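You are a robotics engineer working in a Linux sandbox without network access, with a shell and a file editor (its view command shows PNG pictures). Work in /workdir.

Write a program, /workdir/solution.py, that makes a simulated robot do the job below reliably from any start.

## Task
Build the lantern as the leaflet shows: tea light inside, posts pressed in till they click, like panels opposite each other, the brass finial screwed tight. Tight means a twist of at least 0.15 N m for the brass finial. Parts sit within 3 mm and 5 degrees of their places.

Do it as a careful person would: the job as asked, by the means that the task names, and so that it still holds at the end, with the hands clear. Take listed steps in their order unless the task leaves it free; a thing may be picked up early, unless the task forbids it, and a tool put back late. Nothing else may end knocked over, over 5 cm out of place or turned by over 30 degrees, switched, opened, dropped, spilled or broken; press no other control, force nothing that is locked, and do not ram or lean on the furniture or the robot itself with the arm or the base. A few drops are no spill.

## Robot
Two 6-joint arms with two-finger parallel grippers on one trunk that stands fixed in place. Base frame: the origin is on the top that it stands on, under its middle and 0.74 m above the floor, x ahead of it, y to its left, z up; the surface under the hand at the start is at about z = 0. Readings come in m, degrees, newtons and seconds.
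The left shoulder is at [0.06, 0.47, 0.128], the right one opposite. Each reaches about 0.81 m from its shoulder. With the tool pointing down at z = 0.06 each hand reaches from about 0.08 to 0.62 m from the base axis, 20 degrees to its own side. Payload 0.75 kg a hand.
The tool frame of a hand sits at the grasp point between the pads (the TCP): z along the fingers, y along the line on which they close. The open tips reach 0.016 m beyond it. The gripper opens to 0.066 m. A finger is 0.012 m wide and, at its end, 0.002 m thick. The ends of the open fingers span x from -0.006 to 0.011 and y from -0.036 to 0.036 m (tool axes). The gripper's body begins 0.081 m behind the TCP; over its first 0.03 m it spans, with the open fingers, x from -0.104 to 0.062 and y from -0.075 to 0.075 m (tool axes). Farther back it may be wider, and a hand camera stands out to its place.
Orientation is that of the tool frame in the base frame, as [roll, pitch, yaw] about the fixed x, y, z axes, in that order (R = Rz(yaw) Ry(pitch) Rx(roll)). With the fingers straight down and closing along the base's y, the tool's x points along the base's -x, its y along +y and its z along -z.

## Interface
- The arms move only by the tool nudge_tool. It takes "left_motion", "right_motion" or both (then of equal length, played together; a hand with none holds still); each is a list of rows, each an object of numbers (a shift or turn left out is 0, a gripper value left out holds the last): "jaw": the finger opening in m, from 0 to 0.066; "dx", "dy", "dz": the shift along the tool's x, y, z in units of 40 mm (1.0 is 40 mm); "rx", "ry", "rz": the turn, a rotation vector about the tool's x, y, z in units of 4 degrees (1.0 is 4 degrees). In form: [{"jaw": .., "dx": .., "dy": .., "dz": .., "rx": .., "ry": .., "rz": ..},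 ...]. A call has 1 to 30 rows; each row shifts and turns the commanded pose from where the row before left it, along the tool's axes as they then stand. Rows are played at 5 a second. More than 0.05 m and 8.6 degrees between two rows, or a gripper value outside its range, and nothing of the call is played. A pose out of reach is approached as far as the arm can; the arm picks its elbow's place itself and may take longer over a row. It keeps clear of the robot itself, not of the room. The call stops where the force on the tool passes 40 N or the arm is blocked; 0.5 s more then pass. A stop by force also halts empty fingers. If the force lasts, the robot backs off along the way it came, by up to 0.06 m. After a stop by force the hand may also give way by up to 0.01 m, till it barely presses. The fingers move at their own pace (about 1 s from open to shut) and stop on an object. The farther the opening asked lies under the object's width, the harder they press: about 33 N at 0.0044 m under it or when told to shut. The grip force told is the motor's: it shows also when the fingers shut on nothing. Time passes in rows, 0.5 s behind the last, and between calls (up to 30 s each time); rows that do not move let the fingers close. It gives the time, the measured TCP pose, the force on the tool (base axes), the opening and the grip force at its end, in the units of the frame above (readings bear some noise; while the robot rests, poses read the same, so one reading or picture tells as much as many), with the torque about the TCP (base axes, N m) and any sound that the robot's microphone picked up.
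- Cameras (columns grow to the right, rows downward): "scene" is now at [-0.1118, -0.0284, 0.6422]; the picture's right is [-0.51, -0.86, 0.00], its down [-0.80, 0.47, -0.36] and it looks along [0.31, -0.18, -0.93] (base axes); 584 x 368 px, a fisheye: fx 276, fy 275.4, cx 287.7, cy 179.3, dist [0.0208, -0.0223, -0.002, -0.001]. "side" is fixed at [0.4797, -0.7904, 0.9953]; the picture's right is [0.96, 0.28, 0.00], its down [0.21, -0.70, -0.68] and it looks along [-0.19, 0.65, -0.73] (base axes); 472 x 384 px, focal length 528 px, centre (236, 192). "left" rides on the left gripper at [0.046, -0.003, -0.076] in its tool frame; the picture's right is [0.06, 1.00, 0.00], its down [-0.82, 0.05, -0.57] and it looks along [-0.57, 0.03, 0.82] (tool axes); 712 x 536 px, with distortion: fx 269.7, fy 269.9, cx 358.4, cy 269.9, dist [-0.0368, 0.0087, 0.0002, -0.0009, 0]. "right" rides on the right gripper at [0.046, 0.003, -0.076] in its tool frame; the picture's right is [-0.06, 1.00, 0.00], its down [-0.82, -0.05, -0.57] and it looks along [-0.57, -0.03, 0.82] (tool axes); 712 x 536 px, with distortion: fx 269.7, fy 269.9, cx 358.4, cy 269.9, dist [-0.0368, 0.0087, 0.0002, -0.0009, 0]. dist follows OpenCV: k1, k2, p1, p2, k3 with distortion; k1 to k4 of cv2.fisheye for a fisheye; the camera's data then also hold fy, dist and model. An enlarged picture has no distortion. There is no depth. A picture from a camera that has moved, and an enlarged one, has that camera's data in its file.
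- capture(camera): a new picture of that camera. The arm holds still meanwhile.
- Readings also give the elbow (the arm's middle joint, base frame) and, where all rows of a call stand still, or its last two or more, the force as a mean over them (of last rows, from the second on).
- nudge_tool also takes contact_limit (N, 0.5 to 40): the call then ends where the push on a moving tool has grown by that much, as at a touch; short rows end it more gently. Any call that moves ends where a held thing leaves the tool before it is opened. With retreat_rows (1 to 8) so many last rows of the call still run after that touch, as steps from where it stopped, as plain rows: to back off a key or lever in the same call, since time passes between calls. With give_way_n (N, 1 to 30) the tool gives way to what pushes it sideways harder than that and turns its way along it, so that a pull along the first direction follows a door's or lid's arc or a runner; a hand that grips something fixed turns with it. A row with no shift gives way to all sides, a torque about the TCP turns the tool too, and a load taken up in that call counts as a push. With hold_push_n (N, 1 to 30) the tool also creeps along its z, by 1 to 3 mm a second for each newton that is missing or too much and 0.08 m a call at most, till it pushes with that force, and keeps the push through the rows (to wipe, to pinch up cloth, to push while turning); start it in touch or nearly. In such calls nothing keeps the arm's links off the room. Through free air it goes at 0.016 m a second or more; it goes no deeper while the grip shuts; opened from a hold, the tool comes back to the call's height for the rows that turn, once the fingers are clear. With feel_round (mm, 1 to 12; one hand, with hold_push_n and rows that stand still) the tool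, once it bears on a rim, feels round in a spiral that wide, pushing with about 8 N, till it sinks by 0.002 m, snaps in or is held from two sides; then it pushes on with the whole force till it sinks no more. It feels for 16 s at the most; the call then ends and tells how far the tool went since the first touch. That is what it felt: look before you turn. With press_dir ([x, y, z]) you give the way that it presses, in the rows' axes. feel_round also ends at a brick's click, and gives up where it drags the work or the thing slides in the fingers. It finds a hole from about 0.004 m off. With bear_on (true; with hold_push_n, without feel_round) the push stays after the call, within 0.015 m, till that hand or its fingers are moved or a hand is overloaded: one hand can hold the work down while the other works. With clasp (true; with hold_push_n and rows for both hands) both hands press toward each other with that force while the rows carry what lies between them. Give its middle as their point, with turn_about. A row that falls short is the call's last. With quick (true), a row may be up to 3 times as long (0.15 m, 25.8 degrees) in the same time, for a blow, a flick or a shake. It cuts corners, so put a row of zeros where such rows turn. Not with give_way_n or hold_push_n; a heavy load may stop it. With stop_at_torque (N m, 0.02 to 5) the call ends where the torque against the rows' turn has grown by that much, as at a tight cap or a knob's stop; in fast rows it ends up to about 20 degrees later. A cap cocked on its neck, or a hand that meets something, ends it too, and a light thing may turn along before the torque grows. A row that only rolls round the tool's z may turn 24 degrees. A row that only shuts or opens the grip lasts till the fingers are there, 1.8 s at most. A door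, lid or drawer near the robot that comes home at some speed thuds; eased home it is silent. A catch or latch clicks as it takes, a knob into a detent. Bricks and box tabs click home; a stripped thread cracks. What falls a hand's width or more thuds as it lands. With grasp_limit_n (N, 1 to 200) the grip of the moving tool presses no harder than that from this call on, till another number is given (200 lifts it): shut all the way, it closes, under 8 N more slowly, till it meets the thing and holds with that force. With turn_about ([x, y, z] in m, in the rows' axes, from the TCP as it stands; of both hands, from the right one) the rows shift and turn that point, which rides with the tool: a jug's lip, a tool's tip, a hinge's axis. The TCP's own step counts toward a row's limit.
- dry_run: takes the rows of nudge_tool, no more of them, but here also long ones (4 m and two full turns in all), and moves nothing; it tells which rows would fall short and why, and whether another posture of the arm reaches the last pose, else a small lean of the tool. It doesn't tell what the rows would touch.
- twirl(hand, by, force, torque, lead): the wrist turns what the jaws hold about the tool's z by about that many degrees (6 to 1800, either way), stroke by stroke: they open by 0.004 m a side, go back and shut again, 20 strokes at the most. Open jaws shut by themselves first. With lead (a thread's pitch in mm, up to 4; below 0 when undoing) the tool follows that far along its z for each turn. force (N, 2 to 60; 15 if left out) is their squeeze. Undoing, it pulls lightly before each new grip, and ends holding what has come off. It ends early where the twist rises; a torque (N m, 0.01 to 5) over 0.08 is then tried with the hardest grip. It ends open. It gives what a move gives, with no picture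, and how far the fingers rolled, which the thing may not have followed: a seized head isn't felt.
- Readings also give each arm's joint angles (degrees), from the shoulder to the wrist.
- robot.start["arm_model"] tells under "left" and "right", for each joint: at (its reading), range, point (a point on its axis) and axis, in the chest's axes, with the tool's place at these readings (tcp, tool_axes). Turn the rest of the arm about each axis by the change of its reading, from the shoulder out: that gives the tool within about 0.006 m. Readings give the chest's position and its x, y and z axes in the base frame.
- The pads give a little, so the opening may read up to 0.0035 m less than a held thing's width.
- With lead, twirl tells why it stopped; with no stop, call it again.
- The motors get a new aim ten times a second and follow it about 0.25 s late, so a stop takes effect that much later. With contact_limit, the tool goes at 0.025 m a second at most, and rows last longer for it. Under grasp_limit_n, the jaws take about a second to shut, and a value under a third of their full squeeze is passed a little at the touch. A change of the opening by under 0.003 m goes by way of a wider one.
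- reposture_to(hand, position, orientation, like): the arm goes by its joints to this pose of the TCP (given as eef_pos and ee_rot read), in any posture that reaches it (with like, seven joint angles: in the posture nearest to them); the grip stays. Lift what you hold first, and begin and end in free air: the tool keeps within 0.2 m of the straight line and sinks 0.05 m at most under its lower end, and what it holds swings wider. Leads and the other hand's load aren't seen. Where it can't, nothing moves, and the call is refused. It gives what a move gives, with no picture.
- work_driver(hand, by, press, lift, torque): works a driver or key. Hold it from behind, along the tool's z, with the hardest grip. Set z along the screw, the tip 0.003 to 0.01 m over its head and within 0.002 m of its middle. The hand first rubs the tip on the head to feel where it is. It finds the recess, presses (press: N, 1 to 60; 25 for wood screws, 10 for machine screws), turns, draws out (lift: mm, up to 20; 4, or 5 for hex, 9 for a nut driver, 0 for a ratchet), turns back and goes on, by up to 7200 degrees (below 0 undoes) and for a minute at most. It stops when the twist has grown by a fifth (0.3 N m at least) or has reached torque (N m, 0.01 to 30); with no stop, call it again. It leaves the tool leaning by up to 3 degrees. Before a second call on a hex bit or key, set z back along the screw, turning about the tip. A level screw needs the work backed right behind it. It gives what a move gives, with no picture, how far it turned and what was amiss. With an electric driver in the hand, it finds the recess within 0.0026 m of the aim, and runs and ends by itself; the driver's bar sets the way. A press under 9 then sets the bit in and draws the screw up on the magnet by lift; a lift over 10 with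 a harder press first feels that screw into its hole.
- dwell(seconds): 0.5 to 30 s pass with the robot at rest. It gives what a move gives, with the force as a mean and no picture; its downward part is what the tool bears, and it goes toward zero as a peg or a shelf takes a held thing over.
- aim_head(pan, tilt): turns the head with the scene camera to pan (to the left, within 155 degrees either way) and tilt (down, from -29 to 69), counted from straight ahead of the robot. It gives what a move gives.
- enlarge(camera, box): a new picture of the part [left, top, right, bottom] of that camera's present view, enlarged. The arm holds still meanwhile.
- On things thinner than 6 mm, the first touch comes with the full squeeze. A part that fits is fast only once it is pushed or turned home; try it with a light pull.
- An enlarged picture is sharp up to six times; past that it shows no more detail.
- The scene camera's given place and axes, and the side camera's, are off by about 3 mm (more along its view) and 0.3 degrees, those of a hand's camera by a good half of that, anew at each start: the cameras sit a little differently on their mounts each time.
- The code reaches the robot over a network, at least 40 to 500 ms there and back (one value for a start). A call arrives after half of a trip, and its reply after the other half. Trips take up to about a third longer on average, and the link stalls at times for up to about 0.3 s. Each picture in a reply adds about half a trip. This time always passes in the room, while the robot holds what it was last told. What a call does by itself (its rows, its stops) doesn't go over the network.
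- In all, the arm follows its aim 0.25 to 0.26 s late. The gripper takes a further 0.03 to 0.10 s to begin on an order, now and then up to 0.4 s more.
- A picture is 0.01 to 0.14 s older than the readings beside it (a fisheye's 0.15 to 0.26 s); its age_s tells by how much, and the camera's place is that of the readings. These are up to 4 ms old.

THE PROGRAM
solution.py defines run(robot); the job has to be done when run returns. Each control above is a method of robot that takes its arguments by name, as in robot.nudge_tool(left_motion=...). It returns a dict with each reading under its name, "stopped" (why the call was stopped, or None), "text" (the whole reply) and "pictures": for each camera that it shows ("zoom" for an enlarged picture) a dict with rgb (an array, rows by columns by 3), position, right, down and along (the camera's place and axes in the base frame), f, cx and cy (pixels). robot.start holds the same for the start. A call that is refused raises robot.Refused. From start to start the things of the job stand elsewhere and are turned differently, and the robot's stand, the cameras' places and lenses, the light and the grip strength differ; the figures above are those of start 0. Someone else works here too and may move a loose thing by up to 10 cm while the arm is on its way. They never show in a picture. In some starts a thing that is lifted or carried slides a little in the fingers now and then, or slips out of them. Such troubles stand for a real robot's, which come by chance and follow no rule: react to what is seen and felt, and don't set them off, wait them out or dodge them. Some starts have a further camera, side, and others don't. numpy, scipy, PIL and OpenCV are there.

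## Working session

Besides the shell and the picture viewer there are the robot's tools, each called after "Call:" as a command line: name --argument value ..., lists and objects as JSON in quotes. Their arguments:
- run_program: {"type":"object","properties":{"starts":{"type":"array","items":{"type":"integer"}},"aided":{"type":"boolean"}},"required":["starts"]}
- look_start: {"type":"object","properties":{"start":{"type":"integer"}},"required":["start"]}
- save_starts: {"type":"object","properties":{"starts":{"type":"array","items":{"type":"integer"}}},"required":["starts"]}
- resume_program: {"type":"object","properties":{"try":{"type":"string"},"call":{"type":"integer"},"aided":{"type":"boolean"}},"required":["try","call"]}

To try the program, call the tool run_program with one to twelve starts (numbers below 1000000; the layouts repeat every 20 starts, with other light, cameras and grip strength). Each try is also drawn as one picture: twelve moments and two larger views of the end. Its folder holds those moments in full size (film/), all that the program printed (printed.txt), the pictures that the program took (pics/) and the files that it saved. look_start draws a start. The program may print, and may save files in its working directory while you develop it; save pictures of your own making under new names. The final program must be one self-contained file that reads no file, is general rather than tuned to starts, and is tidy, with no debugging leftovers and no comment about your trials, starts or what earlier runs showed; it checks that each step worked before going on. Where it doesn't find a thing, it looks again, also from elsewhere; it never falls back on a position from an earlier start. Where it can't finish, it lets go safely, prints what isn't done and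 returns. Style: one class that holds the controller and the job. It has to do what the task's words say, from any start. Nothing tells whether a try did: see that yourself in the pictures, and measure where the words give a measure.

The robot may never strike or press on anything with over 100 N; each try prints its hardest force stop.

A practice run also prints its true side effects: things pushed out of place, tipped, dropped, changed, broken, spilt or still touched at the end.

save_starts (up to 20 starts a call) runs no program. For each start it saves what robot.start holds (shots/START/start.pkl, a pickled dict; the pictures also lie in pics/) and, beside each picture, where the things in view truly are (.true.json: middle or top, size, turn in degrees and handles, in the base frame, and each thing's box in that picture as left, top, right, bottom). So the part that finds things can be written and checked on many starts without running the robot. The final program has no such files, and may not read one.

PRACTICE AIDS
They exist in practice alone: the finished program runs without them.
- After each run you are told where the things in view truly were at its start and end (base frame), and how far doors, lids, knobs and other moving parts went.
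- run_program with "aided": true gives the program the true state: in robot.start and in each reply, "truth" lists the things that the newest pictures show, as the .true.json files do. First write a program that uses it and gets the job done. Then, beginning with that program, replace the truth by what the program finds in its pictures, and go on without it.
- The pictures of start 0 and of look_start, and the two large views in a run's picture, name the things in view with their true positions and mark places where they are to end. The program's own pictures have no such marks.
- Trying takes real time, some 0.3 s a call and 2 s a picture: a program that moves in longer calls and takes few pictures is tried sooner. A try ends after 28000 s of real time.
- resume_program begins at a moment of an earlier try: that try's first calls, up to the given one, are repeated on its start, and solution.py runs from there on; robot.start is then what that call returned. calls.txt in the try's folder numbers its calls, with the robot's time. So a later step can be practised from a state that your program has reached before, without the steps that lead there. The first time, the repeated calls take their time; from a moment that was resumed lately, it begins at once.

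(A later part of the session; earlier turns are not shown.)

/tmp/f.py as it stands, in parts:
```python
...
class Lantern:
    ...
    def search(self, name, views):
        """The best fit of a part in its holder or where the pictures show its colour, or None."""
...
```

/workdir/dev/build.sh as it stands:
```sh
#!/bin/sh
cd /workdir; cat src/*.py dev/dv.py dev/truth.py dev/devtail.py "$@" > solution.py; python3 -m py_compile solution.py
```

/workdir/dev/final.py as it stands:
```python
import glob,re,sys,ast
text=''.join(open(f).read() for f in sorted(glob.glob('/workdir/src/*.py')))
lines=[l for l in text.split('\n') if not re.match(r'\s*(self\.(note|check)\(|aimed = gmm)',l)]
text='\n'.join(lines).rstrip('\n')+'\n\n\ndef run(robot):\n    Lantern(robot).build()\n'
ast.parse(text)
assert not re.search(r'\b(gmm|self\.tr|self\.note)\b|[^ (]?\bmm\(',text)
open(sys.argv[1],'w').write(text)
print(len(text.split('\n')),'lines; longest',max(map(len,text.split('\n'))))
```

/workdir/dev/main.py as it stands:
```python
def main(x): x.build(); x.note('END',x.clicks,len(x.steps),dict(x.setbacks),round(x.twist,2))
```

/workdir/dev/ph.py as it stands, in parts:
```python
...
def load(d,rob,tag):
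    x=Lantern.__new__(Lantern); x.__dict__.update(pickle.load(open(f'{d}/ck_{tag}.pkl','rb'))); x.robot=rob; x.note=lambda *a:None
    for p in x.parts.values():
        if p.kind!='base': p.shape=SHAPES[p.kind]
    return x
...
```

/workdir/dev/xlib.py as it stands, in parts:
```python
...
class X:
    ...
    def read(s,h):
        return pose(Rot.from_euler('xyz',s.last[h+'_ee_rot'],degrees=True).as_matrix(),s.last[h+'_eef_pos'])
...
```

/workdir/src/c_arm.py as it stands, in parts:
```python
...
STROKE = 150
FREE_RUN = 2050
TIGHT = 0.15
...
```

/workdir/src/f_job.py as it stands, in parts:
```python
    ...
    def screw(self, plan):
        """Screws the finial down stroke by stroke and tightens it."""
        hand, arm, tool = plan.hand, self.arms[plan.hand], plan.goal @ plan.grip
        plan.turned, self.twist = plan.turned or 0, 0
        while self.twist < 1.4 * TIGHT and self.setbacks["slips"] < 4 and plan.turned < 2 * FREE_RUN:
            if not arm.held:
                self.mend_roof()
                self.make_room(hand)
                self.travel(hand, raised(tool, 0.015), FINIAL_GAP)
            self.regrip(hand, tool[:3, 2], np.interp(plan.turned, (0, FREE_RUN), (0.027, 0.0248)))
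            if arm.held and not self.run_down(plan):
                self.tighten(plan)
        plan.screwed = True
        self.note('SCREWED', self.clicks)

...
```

```bash
cd /workdir; cp -r src dev/src_bak_1640; python3 dev/final.py dev/final_v2.py; grep -hE "RECKON|MISHAP" runs/041_*/notes.txt | cut -c1-170; grep -E "fit roof|turn |ready|PRESS|TRY finial|PLAN finial|checkpoint [0-3]$" runs/041_start831/notes.txt | awk '/PLAN finial/{f=1} f' | sed -E 's/ d \[.*//; s/ +/ /g' | cut -c1-110 | head -75
```

```text
2005 lines; longest 120
[561 1032s] RECKON left [-0.1  1.7 -3.  -0.2  1.1 -0.4] [-55.  50.  31.  -0.  98. -45.] [ 1.1 -5.4 -0.1 -0.3  0.1  0.3]
[310 514s] MISHAP the copper step has moved
[375 651s] PLAN finial right [-217. -190.2 19. 179.9 0.1 -107.8] 1.3
[385 672s] fit roof [ -1.1 -1.2 136.2 -0.1 -0.1 -0.4]
[386 672s] fit roof [ -0.5 -1.8 135.4 0.1 -0.2 -0.3]
[391 683s] TRY finial 0.011 [-0.1 0.3 7.5 -0.4 0.1 -0.1] [-0.2 0.3 5.8 -0.4 0.1 -0.1] [12.3, 21.0, 6.9] EARLY 
[396 689s] fit roof [ -0.8 -0.5 136.5 -0.1 -0.1 -1.1]
[399 694s] ready [ 0.2 -0.1 2.2 0.2 0. 0.2]
[402 700s] turn 100 [ 0.1 -0.8 29.7] 0.0224 [2.5, 3.7, 3.7] [0.03, -0.07, 0.09] 
[404 706s] turn 200 [-0.6 -2.1 29.5] 0.0223 [0.5, -1.1, 2.1] [-0.42, -0.04, 0.13] 
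[406 710s] turn 300 [-0.4 -1.4 27.7] 0.0222 [6.2, 13.1, 7.7] [-0.32, 0.09, 0.09] 
[411 717s] fit roof [ -0.6 -1. 136.6 -0.1 -0.1 -0.3]
[413 720s] ready [ 0.1 0. -2.4 -0. 0. -0.2]
[416 727s] turn 400 [-1.2 -3. 24.2] 0.0231 [-4.5, -9.2, -0.1] [-0.05, -0.02, 0.11] 
[418 733s] turn 500 [-3. -2.9 24.5] 0.0217 [4.8, 9.2, 7.0] [-0.41, -0.03, 0.07] 
[420 740s] turn 600 [-2.7 -4.5 24.5] 0.0214 [-1.3, -6.0, -1.4] [-0.16, -0.02, 0.11] 
[425 746s] fit roof [ -0.9 -1.3 137.1 -0.1 -0.1 -0.8]
[427 750s] ready [ 0.9 -0.1 -1.2 0.3 0.1 0.2]
[430 757s] turn 700 [ 1.4 -2. 23.8] 0.0218 [6.7, 11.3, 7.2] [-0.22, 0.16, 0.14] 
[432 763s] turn 800 [-1.2 -2.7 23.7] 0.0219 [0.8, -0.3, 2.5] [-0.34, 0.09, 0.14] 
[434 767s] turn 900 [-2.3 -2.7 23.5] 0.0218 [-0.7, -1.2, 0.9] [-0.11, 0.04, 0.1] 
[439 774s] fit roof [ -0.2 -2.3 137.1 -0.1 -0.1 -1.3]
[444 783s] ready [-0.6 0.3 -0.1 -0.1 0. 0.2]
[447 790s] turn 1000 [-0.4 -1.5 24.7] 0.0231 [1.7, 2.8, 2.7] [-0.27, 0.17, 0.14] 
[449 794s] turn 1100 [-1.8 -3. 24.1] 0.0221 [-9.7, -18.3, -2.5] [0.03, -0.13, 0.11] 
[451 799s] turn 1200 [-2.3 -3.8 23.9] 0.0213 [-0.6, -1.6, 0.6] [-0.11, 0.04, 0.14] 
[456 806s] fit roof [ 0.2 -3.3 137.1 -0. -0.1 -1.5]
[461 815s] ready [ 0.6 1.3 -9.3 -0.4 0.3 0.1]
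[465 818s] fit roof [ 0.3 -3.3 137. -0. -0.1 -1.5]
[468 824s] ready [-0.6 0.8 -3. -0.2 -0. -0.1]
[471 830s] turn 1300 [-1.1 -1.5 21.6] 0.0232 [-1.8, -4.3, 0.0] [-0.23, 0.16, 0.15] 
[473 836s] turn 1400 [-1.9 -2.1 21.3] 0.0229 [-1.4, -1.9, 1.7] [-0.16, -0.05, 0.09] 
[475 841s] turn 1500 [-2.2 -2.4 20.5] 0.0216 [5.1, 8.9, 5.1] [-0.23, 0.15, 0.13] 
[480 848s] fit roof [ 0.4 -3.9 137. -0. -0.1 -2.1]
[482 851s] ready [ 0.3 -0.5 -2. 0.1 -0.1 -0. ]
[485 858s] turn 1600 [ 1.6 -2.1 22.6] 0.022 [4.8, 8.1, 8.1] [-0.3, 0.21, 0.09] 
[487 863s] turn 1700 [-2. -2.3 22.5] 0.0213 [-6.3, -12.5, 0.4] [-0.15, -0.1, 0.1] 
[489 868s] turn 1800 [-2.6 -2.2 22. ] 0.0212 [-1.7, -4.9, -0.4] [-0.16, 0.13, 0.13] 
[494 876s] fit roof [ 1.4 -4.3 137. -0. -0.1 -2.5]
[497 881s] ready [ 0.6 -0.8 0.9 -0.1 -0.1 0. ]
[500 887s] turn 1900 [-0.3 -3. 23. ] 0.0227 [-8.1, -16.1, -7.1] [0.05, -0.13, 0.11] 
[502 894s] turn 2000 [-3.3 -3.9 22. ] 0.0223 [-10.0, -17.3, -7.4] [0.03, -0.21, 0.11] 
[504 901s] turn 2091 [-1.7 -2.9 23.2] 0.0223 [5.7, 10.6, 3.5] [-0.1, 0.16, -0.12] 
[506 903s] turn 2101 [-2.3 -4.3 23.6] 0.0218 [-2.0, -5.2, -2.3] [0.34, -0.12, 0.46] 
[511 911s] fit roof [ 3.3 -6.2 137.1 -0. -0.1 -2.9]
[511 911s] fit roof [ 5.3 -9.9 137.4 -0. -0.1 -7.2]
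[516 920s] ready [ 1. -0. -1.9 0.1 -0.1 -0.1]
[519 923s] turn 2105 [ 1. -1.9 22. ] 0.0222 [-1.7, -5.4, 0.5] [-0.17, -0.1, 0.2] 
[520 924s] turn 2109 [ 0.8 -1.1 21.5] 0.0219 [5.3, 7.7, 7.6] [-0.18, -0.04, 0.17] 
[521 925s] turn 2113 [ 0.1 -1.9 21.5] 0.0221 [-0.5, -1.4, 3.6] [-0.3, -0.07, 0.16] 
[522 926s] turn 2117 [ 0. -1.4 21.5] 0.022 [1.2, 2.0, 4.1] [-0.12, 0.0, 0.21] 
[523 927s] turn 2121 [ 0. -1.4 21.5] 0.022 [1.3, 1.7, 5.5] [-0.23, -0.16, 0.54] 
[528 931s] fit roof [ 5.6 -9.8 137.2 0. -0.1 -7.1]
[528 931s] checkpoint 0
[528 931s] PRESS (1, -1) right [ 45.6 -60.2 164.4 180. 0.1 172.9] 0.9 0
[534 949s] fit roof [ 5.1 -9.9 137.3 0. -0.1 -7.2]
[536 954s] PRESS (-1, -1) right [ -45.1 -47.9 164.3 -179.9 0. -97.2] 0.9 0
[538 959s] fit roof [ 4.8 -10.2 137.1 0. -0.1 -7.1]
[540 964s] PRESS (1, 1) left [ 55.9 28.8 164.3 180. 0.1 172.9] 1.9 1
[545 980s] fit roof [ 5.3 -9.5 136.8 0. -0.1 -7.5]
[548 987s] PRESS (-1, 1) left [-33.7 39.9 163.9 179.9 -0. 82.5] 0.9 1
[550 993s] fit roof [ 5.6 -10. 136.7 0. -0.1 -7.1]
[552 998s] PRESS (1, -1) right [ 45.6 -60.4 163.9 180. 0.1 172.9] 1.4 1
[556 1012s] fit roof [ 5.7 -9.4 136.4 0. -0.1 -7.1]
[558 1017s] PRESS (1, 1) left [ 56.9 29.5 163.6 180. 0.1 172.9] 1.9 0
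[563 1032s] fit roof [ 5.6 -9.2 136.2 0. -0.1 -7.1]
[567 1041s] PRESS (-1, 1) left [-33.6 40. 163.3 179.9 -0. 82.9] 0.9 1
[569 1047s] fit roof [ 5.2 -9.5 136.2 0. -0.1 -7. ]
[571 1052s] PRESS (1, -1) right [ 45.4 -59.8 163.3 180. 0.1 173. ] 1.4 2
[575 1066s] fit roof [ 5.5 -9.4 136.3 0. -0.1 -7. ]
[579 1075s] PRESS (-1, -1) right [ -44.6 -47.6 163.3 -179.9 0. -97. ] 0.9 2
[581 1080s] fit roof [ 5.3 -9.2 136.3 0.1 -0.1 -7. ]
[583 1085s] PRESS (1, -1) right [ 45.4 -59.5 163.4 179.9 0.1 173. ] 0.9 3
[585 1091s] fit roof [ 5.8 -9.3 136.3 0. -0.1 -6.9]
[587 1096s] PRESS (1, -1) right [ 46. -59.5 163.4 180. 0.1 173.1] 0.9 2
[589 1098s] fit roof [ 5.8 -9.2 136.3 0. -0.1 -6.9]
[591 1102s] PRESS (1, 1) left [ 56.9 30. 163.5 180. 0.1 173.1] 1.9 3
```

```bash
cd /workdir; grep -h HEARD runs/04[01]_*/notes.txt runs/03[5-9]_*/notes.txt | sed 's/.*HEARD//' | tr ',;' '\n\n' | sed -E 's/[0-9.]+//g; s/^ +//' | sort | uniq -c | sort -rn | head -8; python3 - <<'EOF'
import glob,re,numpy as np
out=[]
for f in sorted(glob.glob('/workdir/runs/03[3-9]_*/notes.txt')+glob.glob('/workdir/runs/04*_*/notes.txt')):
    N=open(f).read(); m=re.search(r'TIGHTEN (\S+)',N)
    if not m: continue
    idle=float(m[1]); T=[(int(a),eval(b)[2]-idle) for a,b in re.findall(r'turn (\d+) \[.*?\] \S+ \[.*?\] (\[.*?\])',N)]
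    first=next((a for a,t in T if abs(t)>0.11),None)
    out.append((first or 0,f[-22:-10]))
out.sort(); print(out[:12]); print(np.percentile([o[0] for o in out],[10,25,50,75,90,100]))
EOF
grep -E "STOP|TIGHTEN" runs/041_start831/notes.txt | cut -c1-200; python3 - <<'EOF'
import pickle
L=pickle.load(open('/workdir/runs/041_start831/log.pkl','rb'))
for l in L:
    if (392<=l['n']<=406 or 497<=l['n']<=523) and l['name']=='nudge_tool': print(l['n'],len(l['kw']['right_motion']),l['r']['right_joint angles'],l['r']['right_width'],l['r']['right_wrist_torque'][2],l['r']['text'].split('clock')[0][:100])
EOF
```

```text
    827 snap
    575 pop
[(1400, '035_start611'), (2091, '041_start831'), (2110, '033_start415'), (2110, '035_start615'), (2110, '040_start811'), (2122, '037_start711'), (2142, '036_start611'), (2158, '036_start615'), (2160, '034_start511'), (2162, '041_start833'), (2162, '041_start835'), (2166, '033_start410')]
[2160.6 2173.5 2182.  2188.  2196.  2212. ]
[504 901s] STOP nudge_tool stopped in row 13 (right hand): the torque grew by the amount asked; the commanded pose is now the measured one
[506 903s] TIGHTEN 0.11 [0.   0.35] 0.175 
[523 927s] TIGHTEN 0.11 [0.   0.09 0.06 0.05 0.1  0.43] 0.265 
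392 1 [62.0, 35.6, 0.0, 41.2, 0.9, 96.0, -16.6] 0.0215 0.04 
393 1 [62.0, 35.6, 0.0, 41.2, 0.9, 95.9, -16.6] 0.0504 0.02 
394 3 [62.1, 36.8, 0.0, 36.7, 0.7, 99.5, -16.3] 0.0504 0.09 
395 6 [62.2, 36.8, 0.0, 36.7, 0.8, 99.4, -149.1] 0.0504 -0.04 
397 6 [62.1, 37.1, 0.0, 39.0, 0.7, 97.6, -150.1] 0.0504 -0.05 
398 6 [62.0, 37.0, 0.0, 38.2, 0.9, 98.1, -150.1] 0.0504 -0.11 
399 1 [62.0, 37.0, 0.0, 37.9, 0.8, 98.4, -150.3] 0.0504 0.01 
400 1 [62.0, 37.0, 0.0, 37.7, 0.8, 98.7, -150.3] 0.0224 0.02 
401 1 [62.0, 36.9, 0.0, 37.8, 0.8, 99.0, -150.3] 0.0224 0.02 
402 13 [62.0, 37.2, 0.0, 37.4, 0.6, 99.1, -50.9] 0.0224 0.09 
403 1 [62.0, 37.2, 0.0, 37.4, 0.5, 99.2, -51.0] 0.0224 -0.11 
404 13 [62.2, 37.4, 0.0, 37.1, 0.2, 99.8, 48.3] 0.0223 0.13 
405 1 [62.2, 37.4, 0.0, 37.1, 0.1, 100.2, 48.1] 0.0224 -0.06 
406 13 [62.2, 38.0, 0.0, 36.3, 0.1, 100.2, 147.7] 0.0222 0.09 
497 1 [61.6, 35.8, 0.0, 40.6, 0.6, 97.1, -150.3] 0.0494 0.0 
498 1 [61.6, 35.8, 0.0, 40.3, 0.6, 97.4, -150.3] 0.023 -0.02 
499 1 [61.6, 35.8, 0.0, 40.9, 0.6, 96.9, -150.3] 0.023 -0.02 
500 13 [61.6, 35.9, 0.0, 40.9, 0.5, 97.7, -50.5] 0.0227 0.11 
501 1 [61.6, 35.6, 0.0, 41.4, 0.6, 97.2, -50.4] 0.0225 -0.02 
502 13 [61.8, 35.7, 0.0, 41.5, 0.5, 97.9, 48.9] 0.0223 0.11 
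503 1 [61.9, 35.3, 0.0, 42.1, 0.6, 97.3, 49.0] 0.0225 -0.08 
504 13 [61.8, 35.4, 0.0, 41.7, 0.3, 97.1, 140.6] 0.0223 -0.12 
505 1 [61.8, 35.4, 0.0, 41.7, 0.4, 97.9, 140.7] 0.0222 0.12 
506 2 [61.8, 35.3, 0.0, 41.7, 0.4, 97.5, 149.9] 0.0218 0.46 
507 1 [61.7, 35.3, 0.0, 41.6, 0.5, 98.0, 150.3] 0.0218 -0.09 
508 1 [61.7, 35.3, 0.0, 41.8, 0.6, 97.8, 150.3] 0.05 0.03 
509 4 [61.7, 34.2, 0.0, 42.4, 1.1, 97.8, 150.4] 0.05 0.03 
510 14 [61.7, 33.7, 0.0, 42.7, 1.0, 97.6, -149.0] 0.05 -0.11 
512 6 [60.8, 34.4, 0.0, 41.6, 0.9, 96.7, -150.6] 0.05 -0.09 
513 6 [61.1, 34.4, 0.0, 43.6, 0.5, 95.5, -150.6] 0.05 -0.07 
514 6 [61.0, 34.4, 0.0, 42.1, 0.6, 96.4, -150.7] 0.05 0.01 
515 6 [60.9, 34.5, 0.0, 43.0, 0.7, 95.8, -150.7] 0.05 -0.07 
516 1 [60.9, 34.5, 0.0, 43.4, 0.6, 95.4, -150.7] 0.05 0.08 
517 1 [60.9, 34.5, 0.0, 43.4, 0.6, 95.6, -150.7] 0.0228 0.07 
518 1 [60.9, 34.5, 0.0, 43.5, 0.4, 95.7, -150.7] 0.0227 0.12 
519 1 [61.0, 34.5, 0.0, 43.5, 0.2, 95.8, -147.1] 0.0222 0.2 
520 1 [61.0, 34.5, 0.0, 43.6, 0.2, 95.6, -143.2] 0.0219 0.17 
521 1 [61.0, 34.5, 0.0, 43.6, 0.3, 95.9, -139.3] 0.0221 0.16 
522 1 [61.1, 34.5, 0.0, 43.6, 0.3, 95.8, -135.3] 0.022 0.21 
523 1 [61.1, 34.5, 0.0, 43.6, 0.3, 95.8, -131.9] 0.022 0.54 
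```

```bash
cd /workdir; sed -i 's/^FREE_RUN = 2050/FREE_RUN = 1950/' src/c_arm.py; sed -i 's/(0, FREE_RUN), (0.027, 0.0248)/(0, FREE_RUN), (0.027, 0.025)/' src/f_job.py; export OMP_NUM_THREADS=1; sh dev/build.sh dev/main.py; python3 dev/mock.py 11 | tail -2; python3 dev/mock.py 12 0.08 3 | tail -2; python3 dev/final.py solution.py; python3 -c "import solution"; sed -n 1,32p solution.py; grep -n "^class \|print(\|open(\|import " solution.py; grep -niE "#.*(start|trial|run |earlier|debug)|truth" solution.py
```

```text
The lantern is built, its posts have clicked, and its finial took 0.23 N m.
11 calls 416 left 0 real 11 {'slips': 0}
The lantern is built, its posts have clicked, and its finial took 0.24 N m.
12 calls 386 left 0 real 10 {'slips': 1}
2005 lines; longest 120
"""Builds the art deco lantern of the leaflet with two arms.

All places are kept in the board's frame: its origin lies on the table under the middle of the
lantern, its axes run along the grid that is printed on the mat.  That grid tells where each camera
truly is, and so also how the arms' readings err.  Parts are found by fitting the edges of their
known shapes to the pictures.  Lengths are in metres and angles in degrees, unless said otherwise.
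"""
from collections import Counter
from types import SimpleNamespace

import cv2
import numpy as np
from scipy.spatial.transform import Rotation

MM = 0.001
DEG = np.pi / 180
UP = np.array([0.0, 0.0, 1.0])
HANDS = ("left", "right")
CORNERS = ((1, -1), (-1, -1), (1, 1), (-1, 1))


# ---------------------------------------------------------------------------- poses

def pose(at=(0, 0, 0), turn=(0, 0, 0)):
    """The pose with this origin, turned by this rotation vector."""
    result = np.eye(4)
    result[:3, :3] = cv2.Rodrigues(np.array(turn, float) * DEG)[0]
    result[:3, 3] = at
    return result


def inverse(frame):
8:from collections import Counter
9:from types import SimpleNamespace
11:import cv2
12:import numpy as np
13:from scipy.spatial.transform import Rotation
675:class Unfinished(Exception):
679:class Mishap(Exception):
683:class Lantern:
1975:            print(f"Stopped: {trouble}.")
1984:            print(f"Not done: {', '.join(undone)}.")
1986:            print(f"The lantern is built, its posts have clicked, and its finial took {self.twist:.2f} N m.")
2000:                print(f"The {hand} hand is not parked: {trouble}.")
```

Call:
run_program --starts '[900,901,902,903,904,905,906,907,908,909,910,911]'

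```text
start 900: the program ran to its end; ended at 936 s after 613 calls; force stops 0; side effects: none; picture: runs/042_start900/film.png
truly, at the start (base frame, m): battery tea light middle [0.275, 0.234, 0.029], turned -39.0 degrees; copper tree panel middle [0.208, -0.25, 0.061], turned -90.0 degrees; gold sunburst panel middle [0.26, -0.25, 0.061], turned -90.0 degrees; copper tree panel middle [0.312, -0.25, 0.061], turned -90.0 degrees; gold sunburst panel middle [0.364, -0.25, 0.061], turned -90.0 degrees; lantern roof middle [0.402, 0.165, 0.038], turned -179.0 degrees; copper roof step middle [0.434, -0.092, 0.015], turned -108.0 degrees; black roof step middle [0.403, -0.208, 0.015], turned -126.0 degrees; grooved post middle [0.215, 0.125, 0.071], turned -90.0 degrees; grooved post middle [0.27, 0.125, 0.071], turned -90.0 degrees; grooved post middle [0.215, 0.18, 0.071], turned -90.0 degrees; grooved post middle [0.27, 0.18, 0.071], turned -90.0 degrees; brass finial middle [0.139, -0.083, 0.018], turned -174.0 degrees; lantern project board middle [0.315, -0.045, 0.015], turned -90.0 degrees; lantern base middle [0.265, -0.045, 0.02], turned -90.0 degrees; lantern leaflet middle [0.579, -0.036, 0.133], turned -90.0 degrees
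truly, at the end (base frame, m): battery tea light middle [0.266, -0.046, 0.041], turned -28.0 degrees; copper tree panel middle [0.266, 0.003, 0.083], turned 179.0 degrees; gold sunburst panel middle [0.313, -0.047, 0.083], turned -91.0 degrees; copper tree panel middle [0.264, -0.093, 0.083], turned 179.0 degrees; gold sunburst panel middle [0.217, -0.044, 0.083], turned -91.0 degrees; lantern roof middle [0.265, -0.045, 0.165], turned 88.0 degrees; copper roof step middle [0.265, -0.045, 0.164], turned -92.0 degrees; black roof step middle [0.265, -0.045, 0.176], turned 178.0 degrees; grooved post middle [0.313, -0.094, 0.083], turned -91.0 degrees; grooved post middle [0.217, -0.093, 0.083], turned -91.0 degrees; grooved post middle [0.314, 0.002, 0.083], turned 179.0 degrees; grooved post middle [0.218, 0.003, 0.083], turned -91.0 degrees; brass finial middle [0.265, -0.045, 0.2], turned 54.0 degrees; blue t-shirt middle [0.409, -0.46, 0.038]; red t-shirt middle [0.4, 0.379, 0.039]; grey shirt tray middle [0.405, -0.465, 0.025], turned -90.0 degrees
The lantern is built, its posts have clicked, and its finial took 0.20 N m.

start 901: the program ran to its end; ended at 917 s after 560 calls; force stops 0; side effects: none; picture: runs/042_start901/film.png
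truly, at the start (base frame, m): battery tea light middle [0.31, -0.112, 0.029], turned -65.0 degrees; copper tree panel middle [0.158, -0.2, 0.061], turned -90.0 degrees; gold sunburst panel middle [0.21, -0.2, 0.061], turned -90.0 degrees; copper tree panel middle [0.262, -0.2, 0.061], turned -90.0 degrees; gold sunburst panel middle [0.314, -0.2, 0.061], turned -90.0 degrees; lantern roof middle [0.347, 0.245, 0.038], turned -85.0 degrees; copper roof step middle [0.384, 0.053, 0.015], turned -44.0 degrees; black roof step middle [0.255, 0.137, 0.015], turned 15.0 degrees; grooved post middle [0.165, 0.175, 0.071], turned -90.0 degrees; grooved post middle [0.22, 0.175, 0.071], turned -90.0 degrees; grooved post middle [0.165, 0.23, 0.071], turned -90.0 degrees; grooved post middle [0.22, 0.23, 0.071], turned -90.0 degrees; brass finial middle [0.31, 0.11, 0.027], turned 3.0 degrees; lantern project board middle [0.265, 0.005, 0.015], turned -90.0 degrees; lantern base middle [0.215, 0.005, 0.02], turned -90.0 degrees; red t-shirt middle [0.35, 0.429, 0.039]
truly, at the end (base frame, m): battery tea light middle [0.216, 0.006, 0.041], turned -111.0 degrees; copper tree panel middle [0.215, 0.054, 0.083], turned -1.0 degrees; gold sunburst panel middle [0.263, 0.006, 0.083], turned -91.0 degrees; copper tree panel middle [0.214, -0.042, 0.083], turned 179.0 degrees; gold sunburst panel middle [0.167, 0.007, 0.083], turned -91.0 degrees; lantern roof middle [0.215, 0.006, 0.165], turned 179.0 degrees; copper roof step middle [0.215, 0.006, 0.164], turned -1.0 degrees; black roof step middle [0.215, 0.007, 0.176], turned 89.0 degrees; grooved post middle [0.263, -0.042, 0.083], turned -91.0 degrees; grooved post middle [0.167, 0.055, 0.083], turned -90.0 degrees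; grooved post middle [0.167, -0.041, 0.083], turned 180.0 degrees; grooved post middle [0.263, 0.054, 0.083], turned -91.0 degrees; brass finial middle [0.215, 0.006, 0.2], turned -70.0 degrees; blue t-shirt middle [0.359, -0.409, 0.038]; red t-shirt middle [0.35, 0.429, 0.039]; grey shirt tray middle [0.355, -0.415, 0.025], turned -90.0 degrees
The lantern is built, its posts have clicked, and its finial took 0.26 N m.

start 902: the program ran to its end; ended at 1047 s after 659 calls; force stops 0; side effects: none; picture: runs/042_start902/film.png
truly, at the start (base frame, m): battery tea light middle [0.483, -0.066, 0.029], turned 140.0 degrees; copper tree panel middle [0.258, -0.1, 0.061], turned -90.0 degrees; gold sunburst panel middle [0.31, -0.1, 0.061], turned -90.0 degrees; copper tree panel middle [0.362, -0.1, 0.061], turned -90.0 degrees; gold sunburst panel middle [0.414, -0.1, 0.061], turned -90.0 degrees; lantern roof middle [0.437, 0.327, 0.038], turned -87.0 degrees; copper roof step middle [0.444, 0.099, 0.015], turned 147.0 degrees; black roof step middle [0.491, 0.183, 0.015], turned 131.0 degrees; grooved post middle [0.265, 0.275, 0.071], turned -90.0 degrees; grooved post middle [0.32, 0.275, 0.071], turned -90.0 degrees; grooved post middle [0.265, 0.33, 0.071], turned -90.0 degrees; grooved post middle [0.32, 0.33, 0.071], turned -90.0 degrees; brass finial middle [0.424, 0.159, 0.027], turned 32.0 degrees; lantern base middle [0.315, 0.105, 0.02], turned -90.0 degrees; lantern project board middle [0.365, 0.105, 0.015], turned -90.0 degrees; blue t-shirt middle [0.459, -0.31, 0.038]
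truly, at the end (base frame, m): battery tea light middle [0.315, 0.105, 0.041], turned 51.0 degrees; copper tree panel middle [0.315, 0.153, 0.083], turned -1.0 degrees; gold sunburst panel middle [0.363, 0.105, 0.083], turned -91.0 degrees; copper tree panel middle [0.314, 0.058, 0.083], turned -1.0 degrees; gold sunburst panel middle [0.267, 0.106, 0.083], turned -91.0 degrees; lantern roof middle [0.315, 0.105, 0.165], turned 179.0 degrees; copper roof step middle [0.314, 0.105, 0.164], turned 179.0 degrees; black roof step middle [0.314, 0.106, 0.176], turned 89.0 degrees; grooved post middle [0.266, 0.058, 0.083], turned -179.0 degrees; grooved post middle [0.267, 0.154, 0.083], turned 180.0 degrees; grooved post middle [0.362, 0.057, 0.083], turned 180.0 degrees; grooved post middle [0.363, 0.153, 0.083], turned -90.0 degrees; brass finial middle [0.315, 0.105, 0.2], turned 26.0 degrees; red t-shirt middle [0.45, 0.529, 0.039]; blue t-shirt middle [0.459, -0.31, 0.038]; white shirt tray middle [0.455, 0.525, 0.025], turned -90.0 degrees
The lantern is built, its posts have clicked, and its finial took 0.19 N m.

start 903: the program ran to its end; ended at 1033 s after 597 calls; force stops 0; side effects: none; picture: runs/042_start903/film.png
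truly, at the start (base frame, m): battery tea light middle [0.416, -0.076, 0.029], turned 41.0 degrees; copper tree panel middle [0.208, -0.25, 0.061], turned -90.0 degrees; gold sunburst panel middle [0.26, -0.25, 0.061], turned -90.0 degrees; copper tree panel middle [0.312, -0.25, 0.061], turned -90.0 degrees; gold sunburst panel middle [0.364, -0.25, 0.061], turned -90.0 degrees; lantern roof middle [0.376, 0.122, 0.038], turned 8.0 degrees; copper roof step middle [0.388, 0.0, 0.015], turned -118.0 degrees; black roof step middle [0.401, -0.242, 0.015], turned -169.0 degrees; grooved post middle [0.215, 0.125, 0.071], turned -90.0 degrees; grooved post middle [0.27, 0.125, 0.071], turned -90.0 degrees; grooved post middle [0.215, 0.18, 0.071], turned -90.0 degrees; grooved post middle [0.27, 0.18, 0.071], turned -90.0 degrees; brass finial middle [0.398, -0.332, 0.027], turned -35.0 degrees; lantern base middle [0.265, -0.045, 0.02], turned -90.0 degrees; lantern project board middle [0.315, -0.045, 0.015], turned -90.0 degrees; blue t-shirt middle [0.409, -0.46, 0.038]
truly, at the end (base frame, m): battery tea light middle [0.264, -0.046, 0.041], turned 52.0 degrees; copper tree panel middle [0.265, 0.002, 0.083], turned 179.0 degrees; gold sunburst panel middle [0.312, -0.047, 0.083], turned -91.0 degrees; copper tree panel middle [0.264, -0.094, 0.083], turned 179.0 degrees; gold sunburst panel middle [0.216, -0.045, 0.083], turned -91.0 degrees; lantern roof middle [0.265, -0.046, 0.165], turned -1.0 degrees; copper roof step middle [0.264, -0.046, 0.164], turned -91.0 degrees; black roof step middle [0.264, -0.046, 0.176], turned 89.0 degrees; grooved post middle [0.312, -0.095, 0.083], turned -91.0 degrees; grooved post middle [0.216, -0.093, 0.083], turned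 -91.0 degrees; grooved post middle [0.313, 0.001, 0.083], turned 180.0 degrees; grooved post middle [0.217, 0.002, 0.083], turned -91.0 degrees; brass finial middle [0.265, -0.046, 0.2], turned -45.0 degrees; red t-shirt middle [0.4, 0.379, 0.039]; blue t-shirt middle [0.409, -0.46, 0.038]; grey shirt tray middle [0.405, -0.465, 0.025], turned -90.0 degrees
The lantern is built, its posts have clicked, and its finial took 0.20 N m.

start 904: the program ran to its end; ended at 1137 s after 629 calls; force stops 0; side effects: none; picture: runs/042_start904/film.png
truly, at the start (base frame, m): battery tea light middle [0.38, 0.09, 0.029], turned -43.0 degrees; copper tree panel middle [0.208, -0.2, 0.061], turned -90.0 degrees; gold sunburst panel middle [0.26, -0.2, 0.061], turned -90.0 degrees; copper tree panel middle [0.312, -0.2, 0.061], turned -90.0 degrees; gold sunburst panel middle [0.364, -0.2, 0.061], turned -90.0 degrees; lantern roof middle [0.387, 0.227, 0.038], turned -87.0 degrees; copper roof step middle [0.382, 0.001, 0.015], turned -71.0 degrees; black roof step middle [0.44, -0.066, 0.015], turned 162.0 degrees; grooved post middle [0.215, 0.175, 0.071], turned -90.0 degrees; grooved post middle [0.27, 0.175, 0.071], turned -90.0 degrees; grooved post middle [0.215, 0.23, 0.071], turned -90.0 degrees; grooved post middle [0.27, 0.23, 0.071], turned -90.0 degrees; brass finial middle [0.129, 0.151, 0.018], turned 176.0 degrees; lantern project board middle [0.315, 0.005, 0.015], turned -90.0 degrees; lantern base middle [0.265, 0.005, 0.02], turned -90.0 degrees; lantern leaflet middle [0.575, 0.005, 0.133], turned -90.0 degrees
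truly, at the end (base frame, m): battery tea light middle [0.266, 0.007, 0.041], turned -58.0 degrees; copper tree panel middle [0.266, 0.054, 0.083], turned -1.0 degrees; gold sunburst panel middle [0.313, 0.006, 0.083], turned -90.0 degrees; copper tree panel middle [0.265, -0.042, 0.083], turned 179.0 degrees; gold sunburst panel middle [0.217, 0.006, 0.083], turned -90.0 degrees; lantern roof middle [0.265, 0.006, 0.165], turned 179.0 degrees; copper roof step middle [0.265, 0.006, 0.164], turned -91.0 degrees; black roof step middle [0.265, 0.006, 0.176], turned -91.0 degrees; grooved post middle [0.313, 0.054, 0.083], turned -180.0 degrees; grooved post middle [0.217, 0.054, 0.083], turned -90.0 degrees; grooved post middle [0.313, -0.042, 0.083], turned -90.0 degrees; grooved post middle [0.217, -0.042, 0.083], turned -90.0 degrees; brass finial middle [0.265, 0.006, 0.2], turned -138.0 degrees; red t-shirt middle [0.4, 0.429, 0.039]; blue t-shirt middle [0.409, -0.41, 0.038]; white shirt tray middle [0.405, 0.425, 0.025], turned -90.0 degrees
The lantern is built, its posts have clicked, and its finial took 0.25 N m.

start 905: the program ran to its end; ended at 1057 s after 642 calls; force stops 0; side effects: none; picture: runs/042_start905/film.png
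truly, at the start (base frame, m): battery tea light middle [0.179, 0.159, 0.029], turned -71.0 degrees; copper tree panel middle [0.158, -0.15, 0.061], turned -90.0 degrees; gold sunburst panel middle [0.21, -0.15, 0.061], turned -90.0 degrees; copper tree panel middle [0.262, -0.15, 0.061], turned -90.0 degrees; gold sunburst panel middle [0.314, -0.15, 0.061], turned -90.0 degrees; lantern roof middle [0.337, 0.277, 0.038], turned -87.0 degrees; copper roof step middle [0.346, -0.062, 0.015], turned 165.0 degrees; black roof step middle [0.394, 0.006, 0.015], turned 160.0 degrees; grooved post middle [0.165, 0.225, 0.071], turned -90.0 degrees; grooved post middle [0.22, 0.225, 0.071], turned -90.0 degrees; grooved post middle [0.165, 0.28, 0.071], turned -90.0 degrees; grooved post middle [0.22, 0.28, 0.071], turned -90.0 degrees; brass finial middle [0.205, -0.234, 0.027], turned -147.0 degrees; lantern leaflet middle [0.525, 0.055, 0.133], turned -90.0 degrees; lantern base middle [0.215, 0.055, 0.02], turned -90.0 degrees; lantern project board middle [0.265, 0.055, 0.015], turned -90.0 degrees
truly, at the end (base frame, m): battery tea light middle [0.215, 0.057, 0.041], turned -85.0 degrees; copper tree panel middle [0.215, 0.105, 0.083], turned 0.0 degrees; gold sunburst panel middle [0.263, 0.057, 0.083], turned -90.0 degrees; copper tree panel middle [0.215, 0.009, 0.083], turned 180.0 degrees; gold sunburst panel middle [0.167, 0.057, 0.083], turned -90.0 degrees; lantern roof middle [0.215, 0.057, 0.165], turned -90.0 degrees; copper roof step middle [0.216, 0.058, 0.164], turned 178.0 degrees; black roof step middle [0.215, 0.058, 0.176], turned 179.0 degrees; grooved post middle [0.263, 0.105, 0.083], turned 180.0 degrees; grooved post middle [0.167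, 0.105, 0.083], turned -90.0 degrees; grooved post middle [0.167, 0.009, 0.083], turned -90.0 degrees; grooved post middle [0.263, 0.009, 0.083], turned -91.0 degrees; brass finial middle [0.215, 0.057, 0.2], turned 91.0 degrees; red t-shirt middle [0.35, 0.479, 0.039]; blue t-shirt middle [0.359, -0.359, 0.038]; white shirt tray middle [0.355, 0.475, 0.025], turned -90.0 degrees
The lantern is built, its posts have clicked, and its finial took 0.22 N m.

start 906: the program ran to its end; ended at 1243 s after 635 calls; force stops 0; side effects: none; picture: runs/042_start906/film.png
truly, at the start (base frame, m): battery tea light middle [0.15, -0.075, 0.025], turned -85.0 degrees; copper tree panel middle [0.208, -0.2, 0.061], turned -90.0 degrees; gold sunburst panel middle [0.26, -0.2, 0.061], turned -90.0 degrees; copper tree panel middle [0.312, -0.2, 0.061], turned -90.0 degrees; gold sunburst panel middle [0.364, -0.2, 0.061], turned -90.0 degrees; lantern roof middle [0.382, 0.193, 0.038], turned 17.0 degrees; copper roof step middle [0.432, -0.041, 0.015], turned -100.0 degrees; black roof step middle [0.251, -0.111, 0.015], turned -102.0 degrees; grooved post middle [0.215, 0.175, 0.071], turned -90.0 degrees; grooved post middle [0.27, 0.175, 0.071], turned -90.0 degrees; grooved post middle [0.215, 0.23, 0.071], turned -90.0 degrees; grooved post middle [0.27, 0.23, 0.071], turned -90.0 degrees; brass finial middle [0.444, -0.244, 0.027], turned -99.0 degrees; lantern base middle [0.265, 0.005, 0.02], turned -90.0 degrees; blue t-shirt middle [0.409, -0.41, 0.038]; lantern project board middle [0.315, 0.005, 0.015], turned -90.0 degrees
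truly, at the end (base frame, m): battery tea light middle [0.264, 0.003, 0.041], turned 7.0 degrees; copper tree panel middle [0.265, 0.052, 0.083], turned -1.0 degrees; gold sunburst panel middle [0.313, 0.004, 0.083], turned -91.0 degrees; copper tree panel middle [0.264, -0.044, 0.083], turned 179.0 degrees; gold sunburst panel middle [0.217, 0.004, 0.083], turned -91.0 degrees; lantern roof middle [0.265, 0.004, 0.165], turned -91.0 degrees; copper roof step middle [0.264, 0.003, 0.164], turned -92.0 degrees; black roof step middle [0.264, 0.004, 0.176], turned 178.0 degrees; grooved post middle [0.216, -0.044, 0.083], turned 179.0 degrees; grooved post middle [0.217, 0.052, 0.083], turned 179.0 degrees; grooved post middle [0.312, -0.045, 0.083], turned 180.0 degrees; grooved post middle [0.313, 0.051, 0.083], turned -91.0 degrees; brass finial middle [0.265, 0.004, 0.2], turned 139.0 degrees; blue t-shirt middle [0.409, -0.41, 0.038]; red t-shirt middle [0.4, 0.429, 0.039]; grey shirt tray middle [0.405, -0.415, 0.025], turned -90.0 degrees
The lantern is built, its posts have clicked, and its finial took 0.27 N m.

start 907: the program ran to its end; ended at 1266 s after 698 calls; force stops 0; side effects: none; picture: runs/042_start907/film.png
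truly, at the start (base frame, m): battery tea light middle [0.336, 0.116, 0.029], turned -64.0 degrees; copper tree panel middle [0.258, -0.2, 0.061], turned -90.0 degrees; gold sunburst panel middle [0.31, -0.2, 0.061], turned -90.0 degrees; copper tree panel middle [0.362, -0.2, 0.061], turned -90.0 degrees; gold sunburst panel middle [0.414, -0.2, 0.061], turned -90.0 degrees; lantern roof middle [0.437, 0.227, 0.038], turned -87.0 degrees; copper roof step middle [0.2, -0.097, 0.012], turned -68.0 degrees; black roof step middle [0.235, 0.107, 0.015], turned 38.0 degrees; grooved post middle [0.265, 0.175, 0.071], turned -90.0 degrees; grooved post middle [0.32, 0.175, 0.071], turned -90.0 degrees; grooved post middle [0.265, 0.23, 0.071], turned -90.0 degrees; grooved post middle [0.32, 0.23, 0.071], turned -90.0 degrees; brass finial middle [0.177, -0.157, 0.009], turned 98.0 degrees; lantern base middle [0.315, 0.005, 0.02], turned -90.0 degrees; lantern project board middle [0.365, 0.005, 0.015], turned -90.0 degrees; lantern leaflet middle [0.625, 0.005, 0.133], turned -90.0 degrees
truly, at the end (base frame, m): battery tea light middle [0.315, 0.008, 0.041], turned -73.0 degrees; copper tree panel middle [0.315, 0.055, 0.083], turned 1.0 degrees; gold sunburst panel middle [0.268, 0.006, 0.083], turned -90.0 degrees; copper tree panel middle [0.317, -0.041, 0.083], turned -179.0 degrees; gold sunburst panel middle [0.364, 0.007, 0.083], turned -90.0 degrees; lantern roof middle [0.316, 0.007, 0.165], turned -180.0 degrees; copper roof step middle [0.315, 0.008, 0.164], turned -1.0 degrees; black roof step middle [0.315, 0.008, 0.176], turned -1.0 degrees; grooved post middle [0.363, 0.056, 0.083], turned -179.0 degrees; grooved post middle [0.267, 0.054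, 0.083], turned -89.0 degrees; grooved post middle [0.365, -0.04, 0.083], turned -89.0 degrees; grooved post middle [0.268, -0.042, 0.083], turned -89.0 degrees; brass finial middle [0.316, 0.007, 0.2], turned 88.0 degrees; red t-shirt middle [0.45, 0.429, 0.039]; blue t-shirt middle [0.459, -0.409, 0.038]; grey shirt tray middle [0.455, -0.415, 0.025], turned -90.0 degrees
The lantern is built, its posts have clicked, and its finial took 0.23 N m.

start 908: the program ran to its end; ended at 1102 s after 697 calls; force stops 0; side effects: none; picture: runs/042_start908/film.png
truly, at the start (base frame, m): battery tea light middle [0.361, 0.158, 0.029], turned 1.0 degrees; copper tree panel middle [0.208, -0.15, 0.061], turned -90.0 degrees; gold sunburst panel middle [0.26, -0.15, 0.061], turned -90.0 degrees; copper tree panel middle [0.312, -0.15, 0.061], turned -90.0 degrees; gold sunburst panel middle [0.364, -0.15, 0.061], turned -90.0 degrees; lantern roof middle [0.387, 0.277, 0.038], turned -87.0 degrees; copper roof step middle [0.413, -0.116, 0.015], turned 174.0 degrees; black roof step middle [0.447, 0.146, 0.015], turned 10.0 degrees; grooved post middle [0.215, 0.225, 0.071], turned -90.0 degrees; grooved post middle [0.27, 0.225, 0.071], turned -90.0 degrees; grooved post middle [0.215, 0.28, 0.071], turned -90.0 degrees; grooved post middle [0.27, 0.28, 0.071], turned -90.0 degrees; brass finial middle [0.358, -0.074, 0.027], turned 99.0 degrees; lantern base middle [0.265, 0.055, 0.02], turned -90.0 degrees; lantern project board middle [0.315, 0.055, 0.015], turned -90.0 degrees; lantern leaflet middle [0.575, 0.055, 0.133], turned -90.0 degrees
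truly, at the end (base frame, m): battery tea light middle [0.267, 0.057, 0.041], turned -14.0 degrees; copper tree panel middle [0.266, 0.105, 0.083], turned 0.0 degrees; gold sunburst panel middle [0.314, 0.058, 0.083], turned -90.0 degrees; copper tree panel middle [0.266, 0.009, 0.083], turned -180.0 degrees; gold sunburst panel middle [0.218, 0.056, 0.083], turned -90.0 degrees; lantern roof middle [0.266, 0.057, 0.165], turned -180.0 degrees; copper roof step middle [0.266, 0.057, 0.164], turned -90.0 degrees; black roof step middle [0.266, 0.057, 0.176], turned -90.0 degrees; grooved post middle [0.219, 0.008, 0.083], turned -179.0 degrees; grooved post middle [0.217, 0.104, 0.083], turned -179.0 degrees; grooved post middle [0.314, 0.01, 0.083], turned -179.0 degrees; grooved post middle [0.313, 0.106, 0.083], turned -89.0 degrees; brass finial middle [0.266, 0.057, 0.2], turned -87.0 degrees; red t-shirt middle [0.4, 0.479, 0.039]; blue t-shirt middle [0.409, -0.36, 0.038]; grey shirt tray middle [0.405, -0.365, 0.025], turned -90.0 degrees
The lantern is built, its posts have clicked, and its finial took 0.27 N m.

start 909: the program ran to its end; ended at 992 s after 629 calls; force stops 0; side effects: none; picture: runs/042_start909/film.png
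truly, at the start (base frame, m): battery tea light middle [0.149, -0.069, 0.025], turned -149.0 degrees; copper tree panel middle [0.208, -0.15, 0.061], turned -90.0 degrees; gold sunburst panel middle [0.26, -0.15, 0.061], turned -90.0 degrees; copper tree panel middle [0.312, -0.15, 0.061], turned -90.0 degrees; gold sunburst panel middle [0.364, -0.15, 0.061], turned -90.0 degrees; lantern roof middle [0.37, 0.252, 0.038], turned -1.0 degrees; copper roof step middle [0.438, 0.062, 0.015], turned -1.0 degrees; black roof step middle [0.203, 0.334, 0.015], turned 51.0 degrees; grooved post middle [0.215, 0.225, 0.071], turned -90.0 degrees; grooved post middle [0.27, 0.225, 0.071], turned -90.0 degrees; grooved post middle [0.215, 0.28, 0.071], turned -90.0 degrees; grooved post middle [0.27, 0.28, 0.071], turned -90.0 degrees; brass finial middle [0.451, -0.191, 0.027], turned 152.0 degrees; lantern base middle [0.265, 0.055, 0.02], turned -90.0 degrees; lantern project board middle [0.315, 0.055, 0.015], turned -90.0 degrees; lantern leaflet middle [0.581, 0.068, 0.133], turned -90.0 degrees
truly, at the end (base frame, m): battery tea light middle [0.265, 0.055, 0.041], turned 134.0 degrees; copper tree panel middle [0.266, 0.103, 0.083], turned -2.0 degrees; gold sunburst panel middle [0.312, 0.054, 0.083], turned -92.0 degrees; copper tree panel middle [0.263, 0.007, 0.083], turned 178.0 degrees; gold sunburst panel middle [0.216, 0.056, 0.083], turned -91.0 degrees; lantern roof middle [0.265, 0.055, 0.165], turned -92.0 degrees; copper roof step middle [0.264, 0.055, 0.164], turned -92.0 degrees; black roof step middle [0.265, 0.054, 0.176], turned -3.0 degrees; grooved post middle [0.313, 0.102, 0.083], turned 179.0 degrees; grooved post middle [0.217, 0.104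, 0.083], turned -91.0 degrees; grooved post middle [0.312, 0.006, 0.083], turned -91.0 degrees; grooved post middle [0.216, 0.008, 0.083], turned -91.0 degrees; brass finial middle [0.265, 0.055, 0.2], turned -171.0 degrees; red t-shirt middle [0.4, 0.479, 0.039]; blue t-shirt middle [0.409, -0.359, 0.038]; white shirt tray middle [0.405, 0.475, 0.025], turned -90.0 degrees
The lantern is built, its posts have clicked, and its finial took 0.26 N m.

start 910: the program ran to its end; ended at 1118 s after 703 calls; force stops 0; side effects: none; picture: runs/042_start910/film.png
truly, at the start (base frame, m): battery tea light middle [0.148, -0.052, 0.024], turned -45.0 degrees; copper tree panel middle [0.208, -0.2, 0.061], turned -90.0 degrees; gold sunburst panel middle [0.26, -0.2, 0.061], turned -90.0 degrees; copper tree panel middle [0.312, -0.2, 0.061], turned -90.0 degrees; gold sunburst panel middle [0.364, -0.2, 0.061], turned -90.0 degrees; lantern roof middle [0.182, 0.325, 0.035], turned 95.0 degrees; copper roof step middle [0.43, 0.011, 0.015], turned -18.0 degrees; black roof step middle [0.242, 0.108, 0.015], turned 177.0 degrees; grooved post middle [0.215, 0.175, 0.071], turned -90.0 degrees; grooved post middle [0.27, 0.175, 0.071], turned -90.0 degrees; grooved post middle [0.215, 0.23, 0.071], turned -90.0 degrees; grooved post middle [0.27, 0.23, 0.071], turned -90.0 degrees; brass finial middle [0.392, -0.067, 0.027], turned -72.0 degrees; lantern base middle [0.265, 0.005, 0.02], turned -90.0 degrees; lantern project board middle [0.315, 0.005, 0.015], turned -90.0 degrees; blue t-shirt middle [0.409, -0.409, 0.038]
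truly, at the end (base frame, m): battery tea light middle [0.265, 0.003, 0.041], turned 32.0 degrees; copper tree panel middle [0.267, 0.052, 0.083], turned -1.0 degrees; gold sunburst panel middle [0.313, 0.003, 0.083], turned -91.0 degrees; copper tree panel middle [0.265, -0.044, 0.083], turned 179.0 degrees; gold sunburst panel middle [0.218, 0.005, 0.083], turned -91.0 degrees; lantern roof middle [0.266, 0.003, 0.165], turned -1.0 degrees; copper roof step middle [0.265, 0.003, 0.164], turned -2.0 degrees; black roof step middle [0.265, 0.003, 0.176], turned 176.0 degrees; grooved post middle [0.314, 0.051, 0.083], turned 179.0 degrees; grooved post middle [0.218, 0.052, 0.083], turned -91.0 degrees; grooved post middle [0.313, -0.045, 0.083], turned -91.0 degrees; grooved post middle [0.217, -0.044, 0.083], turned -91.0 degrees; brass finial middle [0.266, 0.003, 0.2], turned -80.0 degrees; red t-shirt middle [0.4, 0.429, 0.039]; blue t-shirt middle [0.409, -0.409, 0.038]; white shirt tray middle [0.405, 0.425, 0.025], turned -90.0 degrees
The lantern is built, its posts have clicked, and its finial took 0.29 N m.

start 911: the program ran to its end; ended at 1205 s after 703 calls; force stops 0; side effects: none; picture: runs/042_start911/film.png
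truly, at the start (base frame, m): battery tea light middle [0.359, -0.111, 0.029], turned 45.0 degrees; copper tree panel middle [0.258, -0.2, 0.061], turned -90.0 degrees; gold sunburst panel middle [0.31, -0.2, 0.061], turned -90.0 degrees; copper tree panel middle [0.362, -0.2, 0.061], turned -90.0 degrees; gold sunburst panel middle [0.414, -0.2, 0.061], turned -90.0 degrees; lantern roof middle [0.437, 0.227, 0.038], turned -87.0 degrees; copper roof step middle [0.418, -0.043, 0.015], turned -94.0 degrees; black roof step middle [0.466, -0.202, 0.015], turned -153.0 degrees; grooved post middle [0.265, 0.175, 0.071], turned -90.0 degrees; grooved post middle [0.32, 0.175, 0.071], turned -90.0 degrees; grooved post middle [0.265, 0.23, 0.071], turned -90.0 degrees; grooved post middle [0.32, 0.23, 0.071], turned -90.0 degrees; brass finial middle [0.098, -0.186, 0.018], turned -168.0 degrees; lantern base middle [0.315, 0.005, 0.02], turned -90.0 degrees; lantern project board middle [0.365, 0.005, 0.015], turned -90.0 degrees; blue t-shirt middle [0.459, -0.41, 0.038]
truly, at the end (base frame, m): battery tea light middle [0.317, 0.0, 0.041], turned 145.0 degrees; copper tree panel middle [0.319, 0.048, 0.083], turned -3.0 degrees; gold sunburst panel middle [0.365, -0.001, 0.083], turned -93.0 degrees; copper tree panel middle [0.314, -0.047, 0.083], turned 177.0 degrees; gold sunburst panel middle [0.269, 0.003, 0.083], turned -93.0 degrees; lantern roof middle [0.317, 0.001, 0.165], turned 177.0 degrees; copper roof step middle [0.317, 0.0, 0.164], turned -3.0 degrees; black roof step middle [0.317, 0.0, 0.176], turned -94.0 degrees; grooved post middle [0.363, -0.049, 0.083], turned 177.0 degrees; grooved post middle [0.271, 0.051, 0.083], turned 177.0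 degrees; grooved post middle [0.267, -0.045, 0.083], turned 177.0 degrees; grooved post middle [0.367, 0.047, 0.083], turned -92.0 degrees; brass finial middle [0.317, 0.001, 0.2], turned 170.0 degrees; red t-shirt middle [0.45, 0.429, 0.039]; blue t-shirt middle [0.459, -0.41, 0.038]; grey shirt tray middle [0.455, -0.415, 0.025], turned -90.0 degrees
The lantern is built, its posts have clicked, and its finial took 0.24 N m.
```

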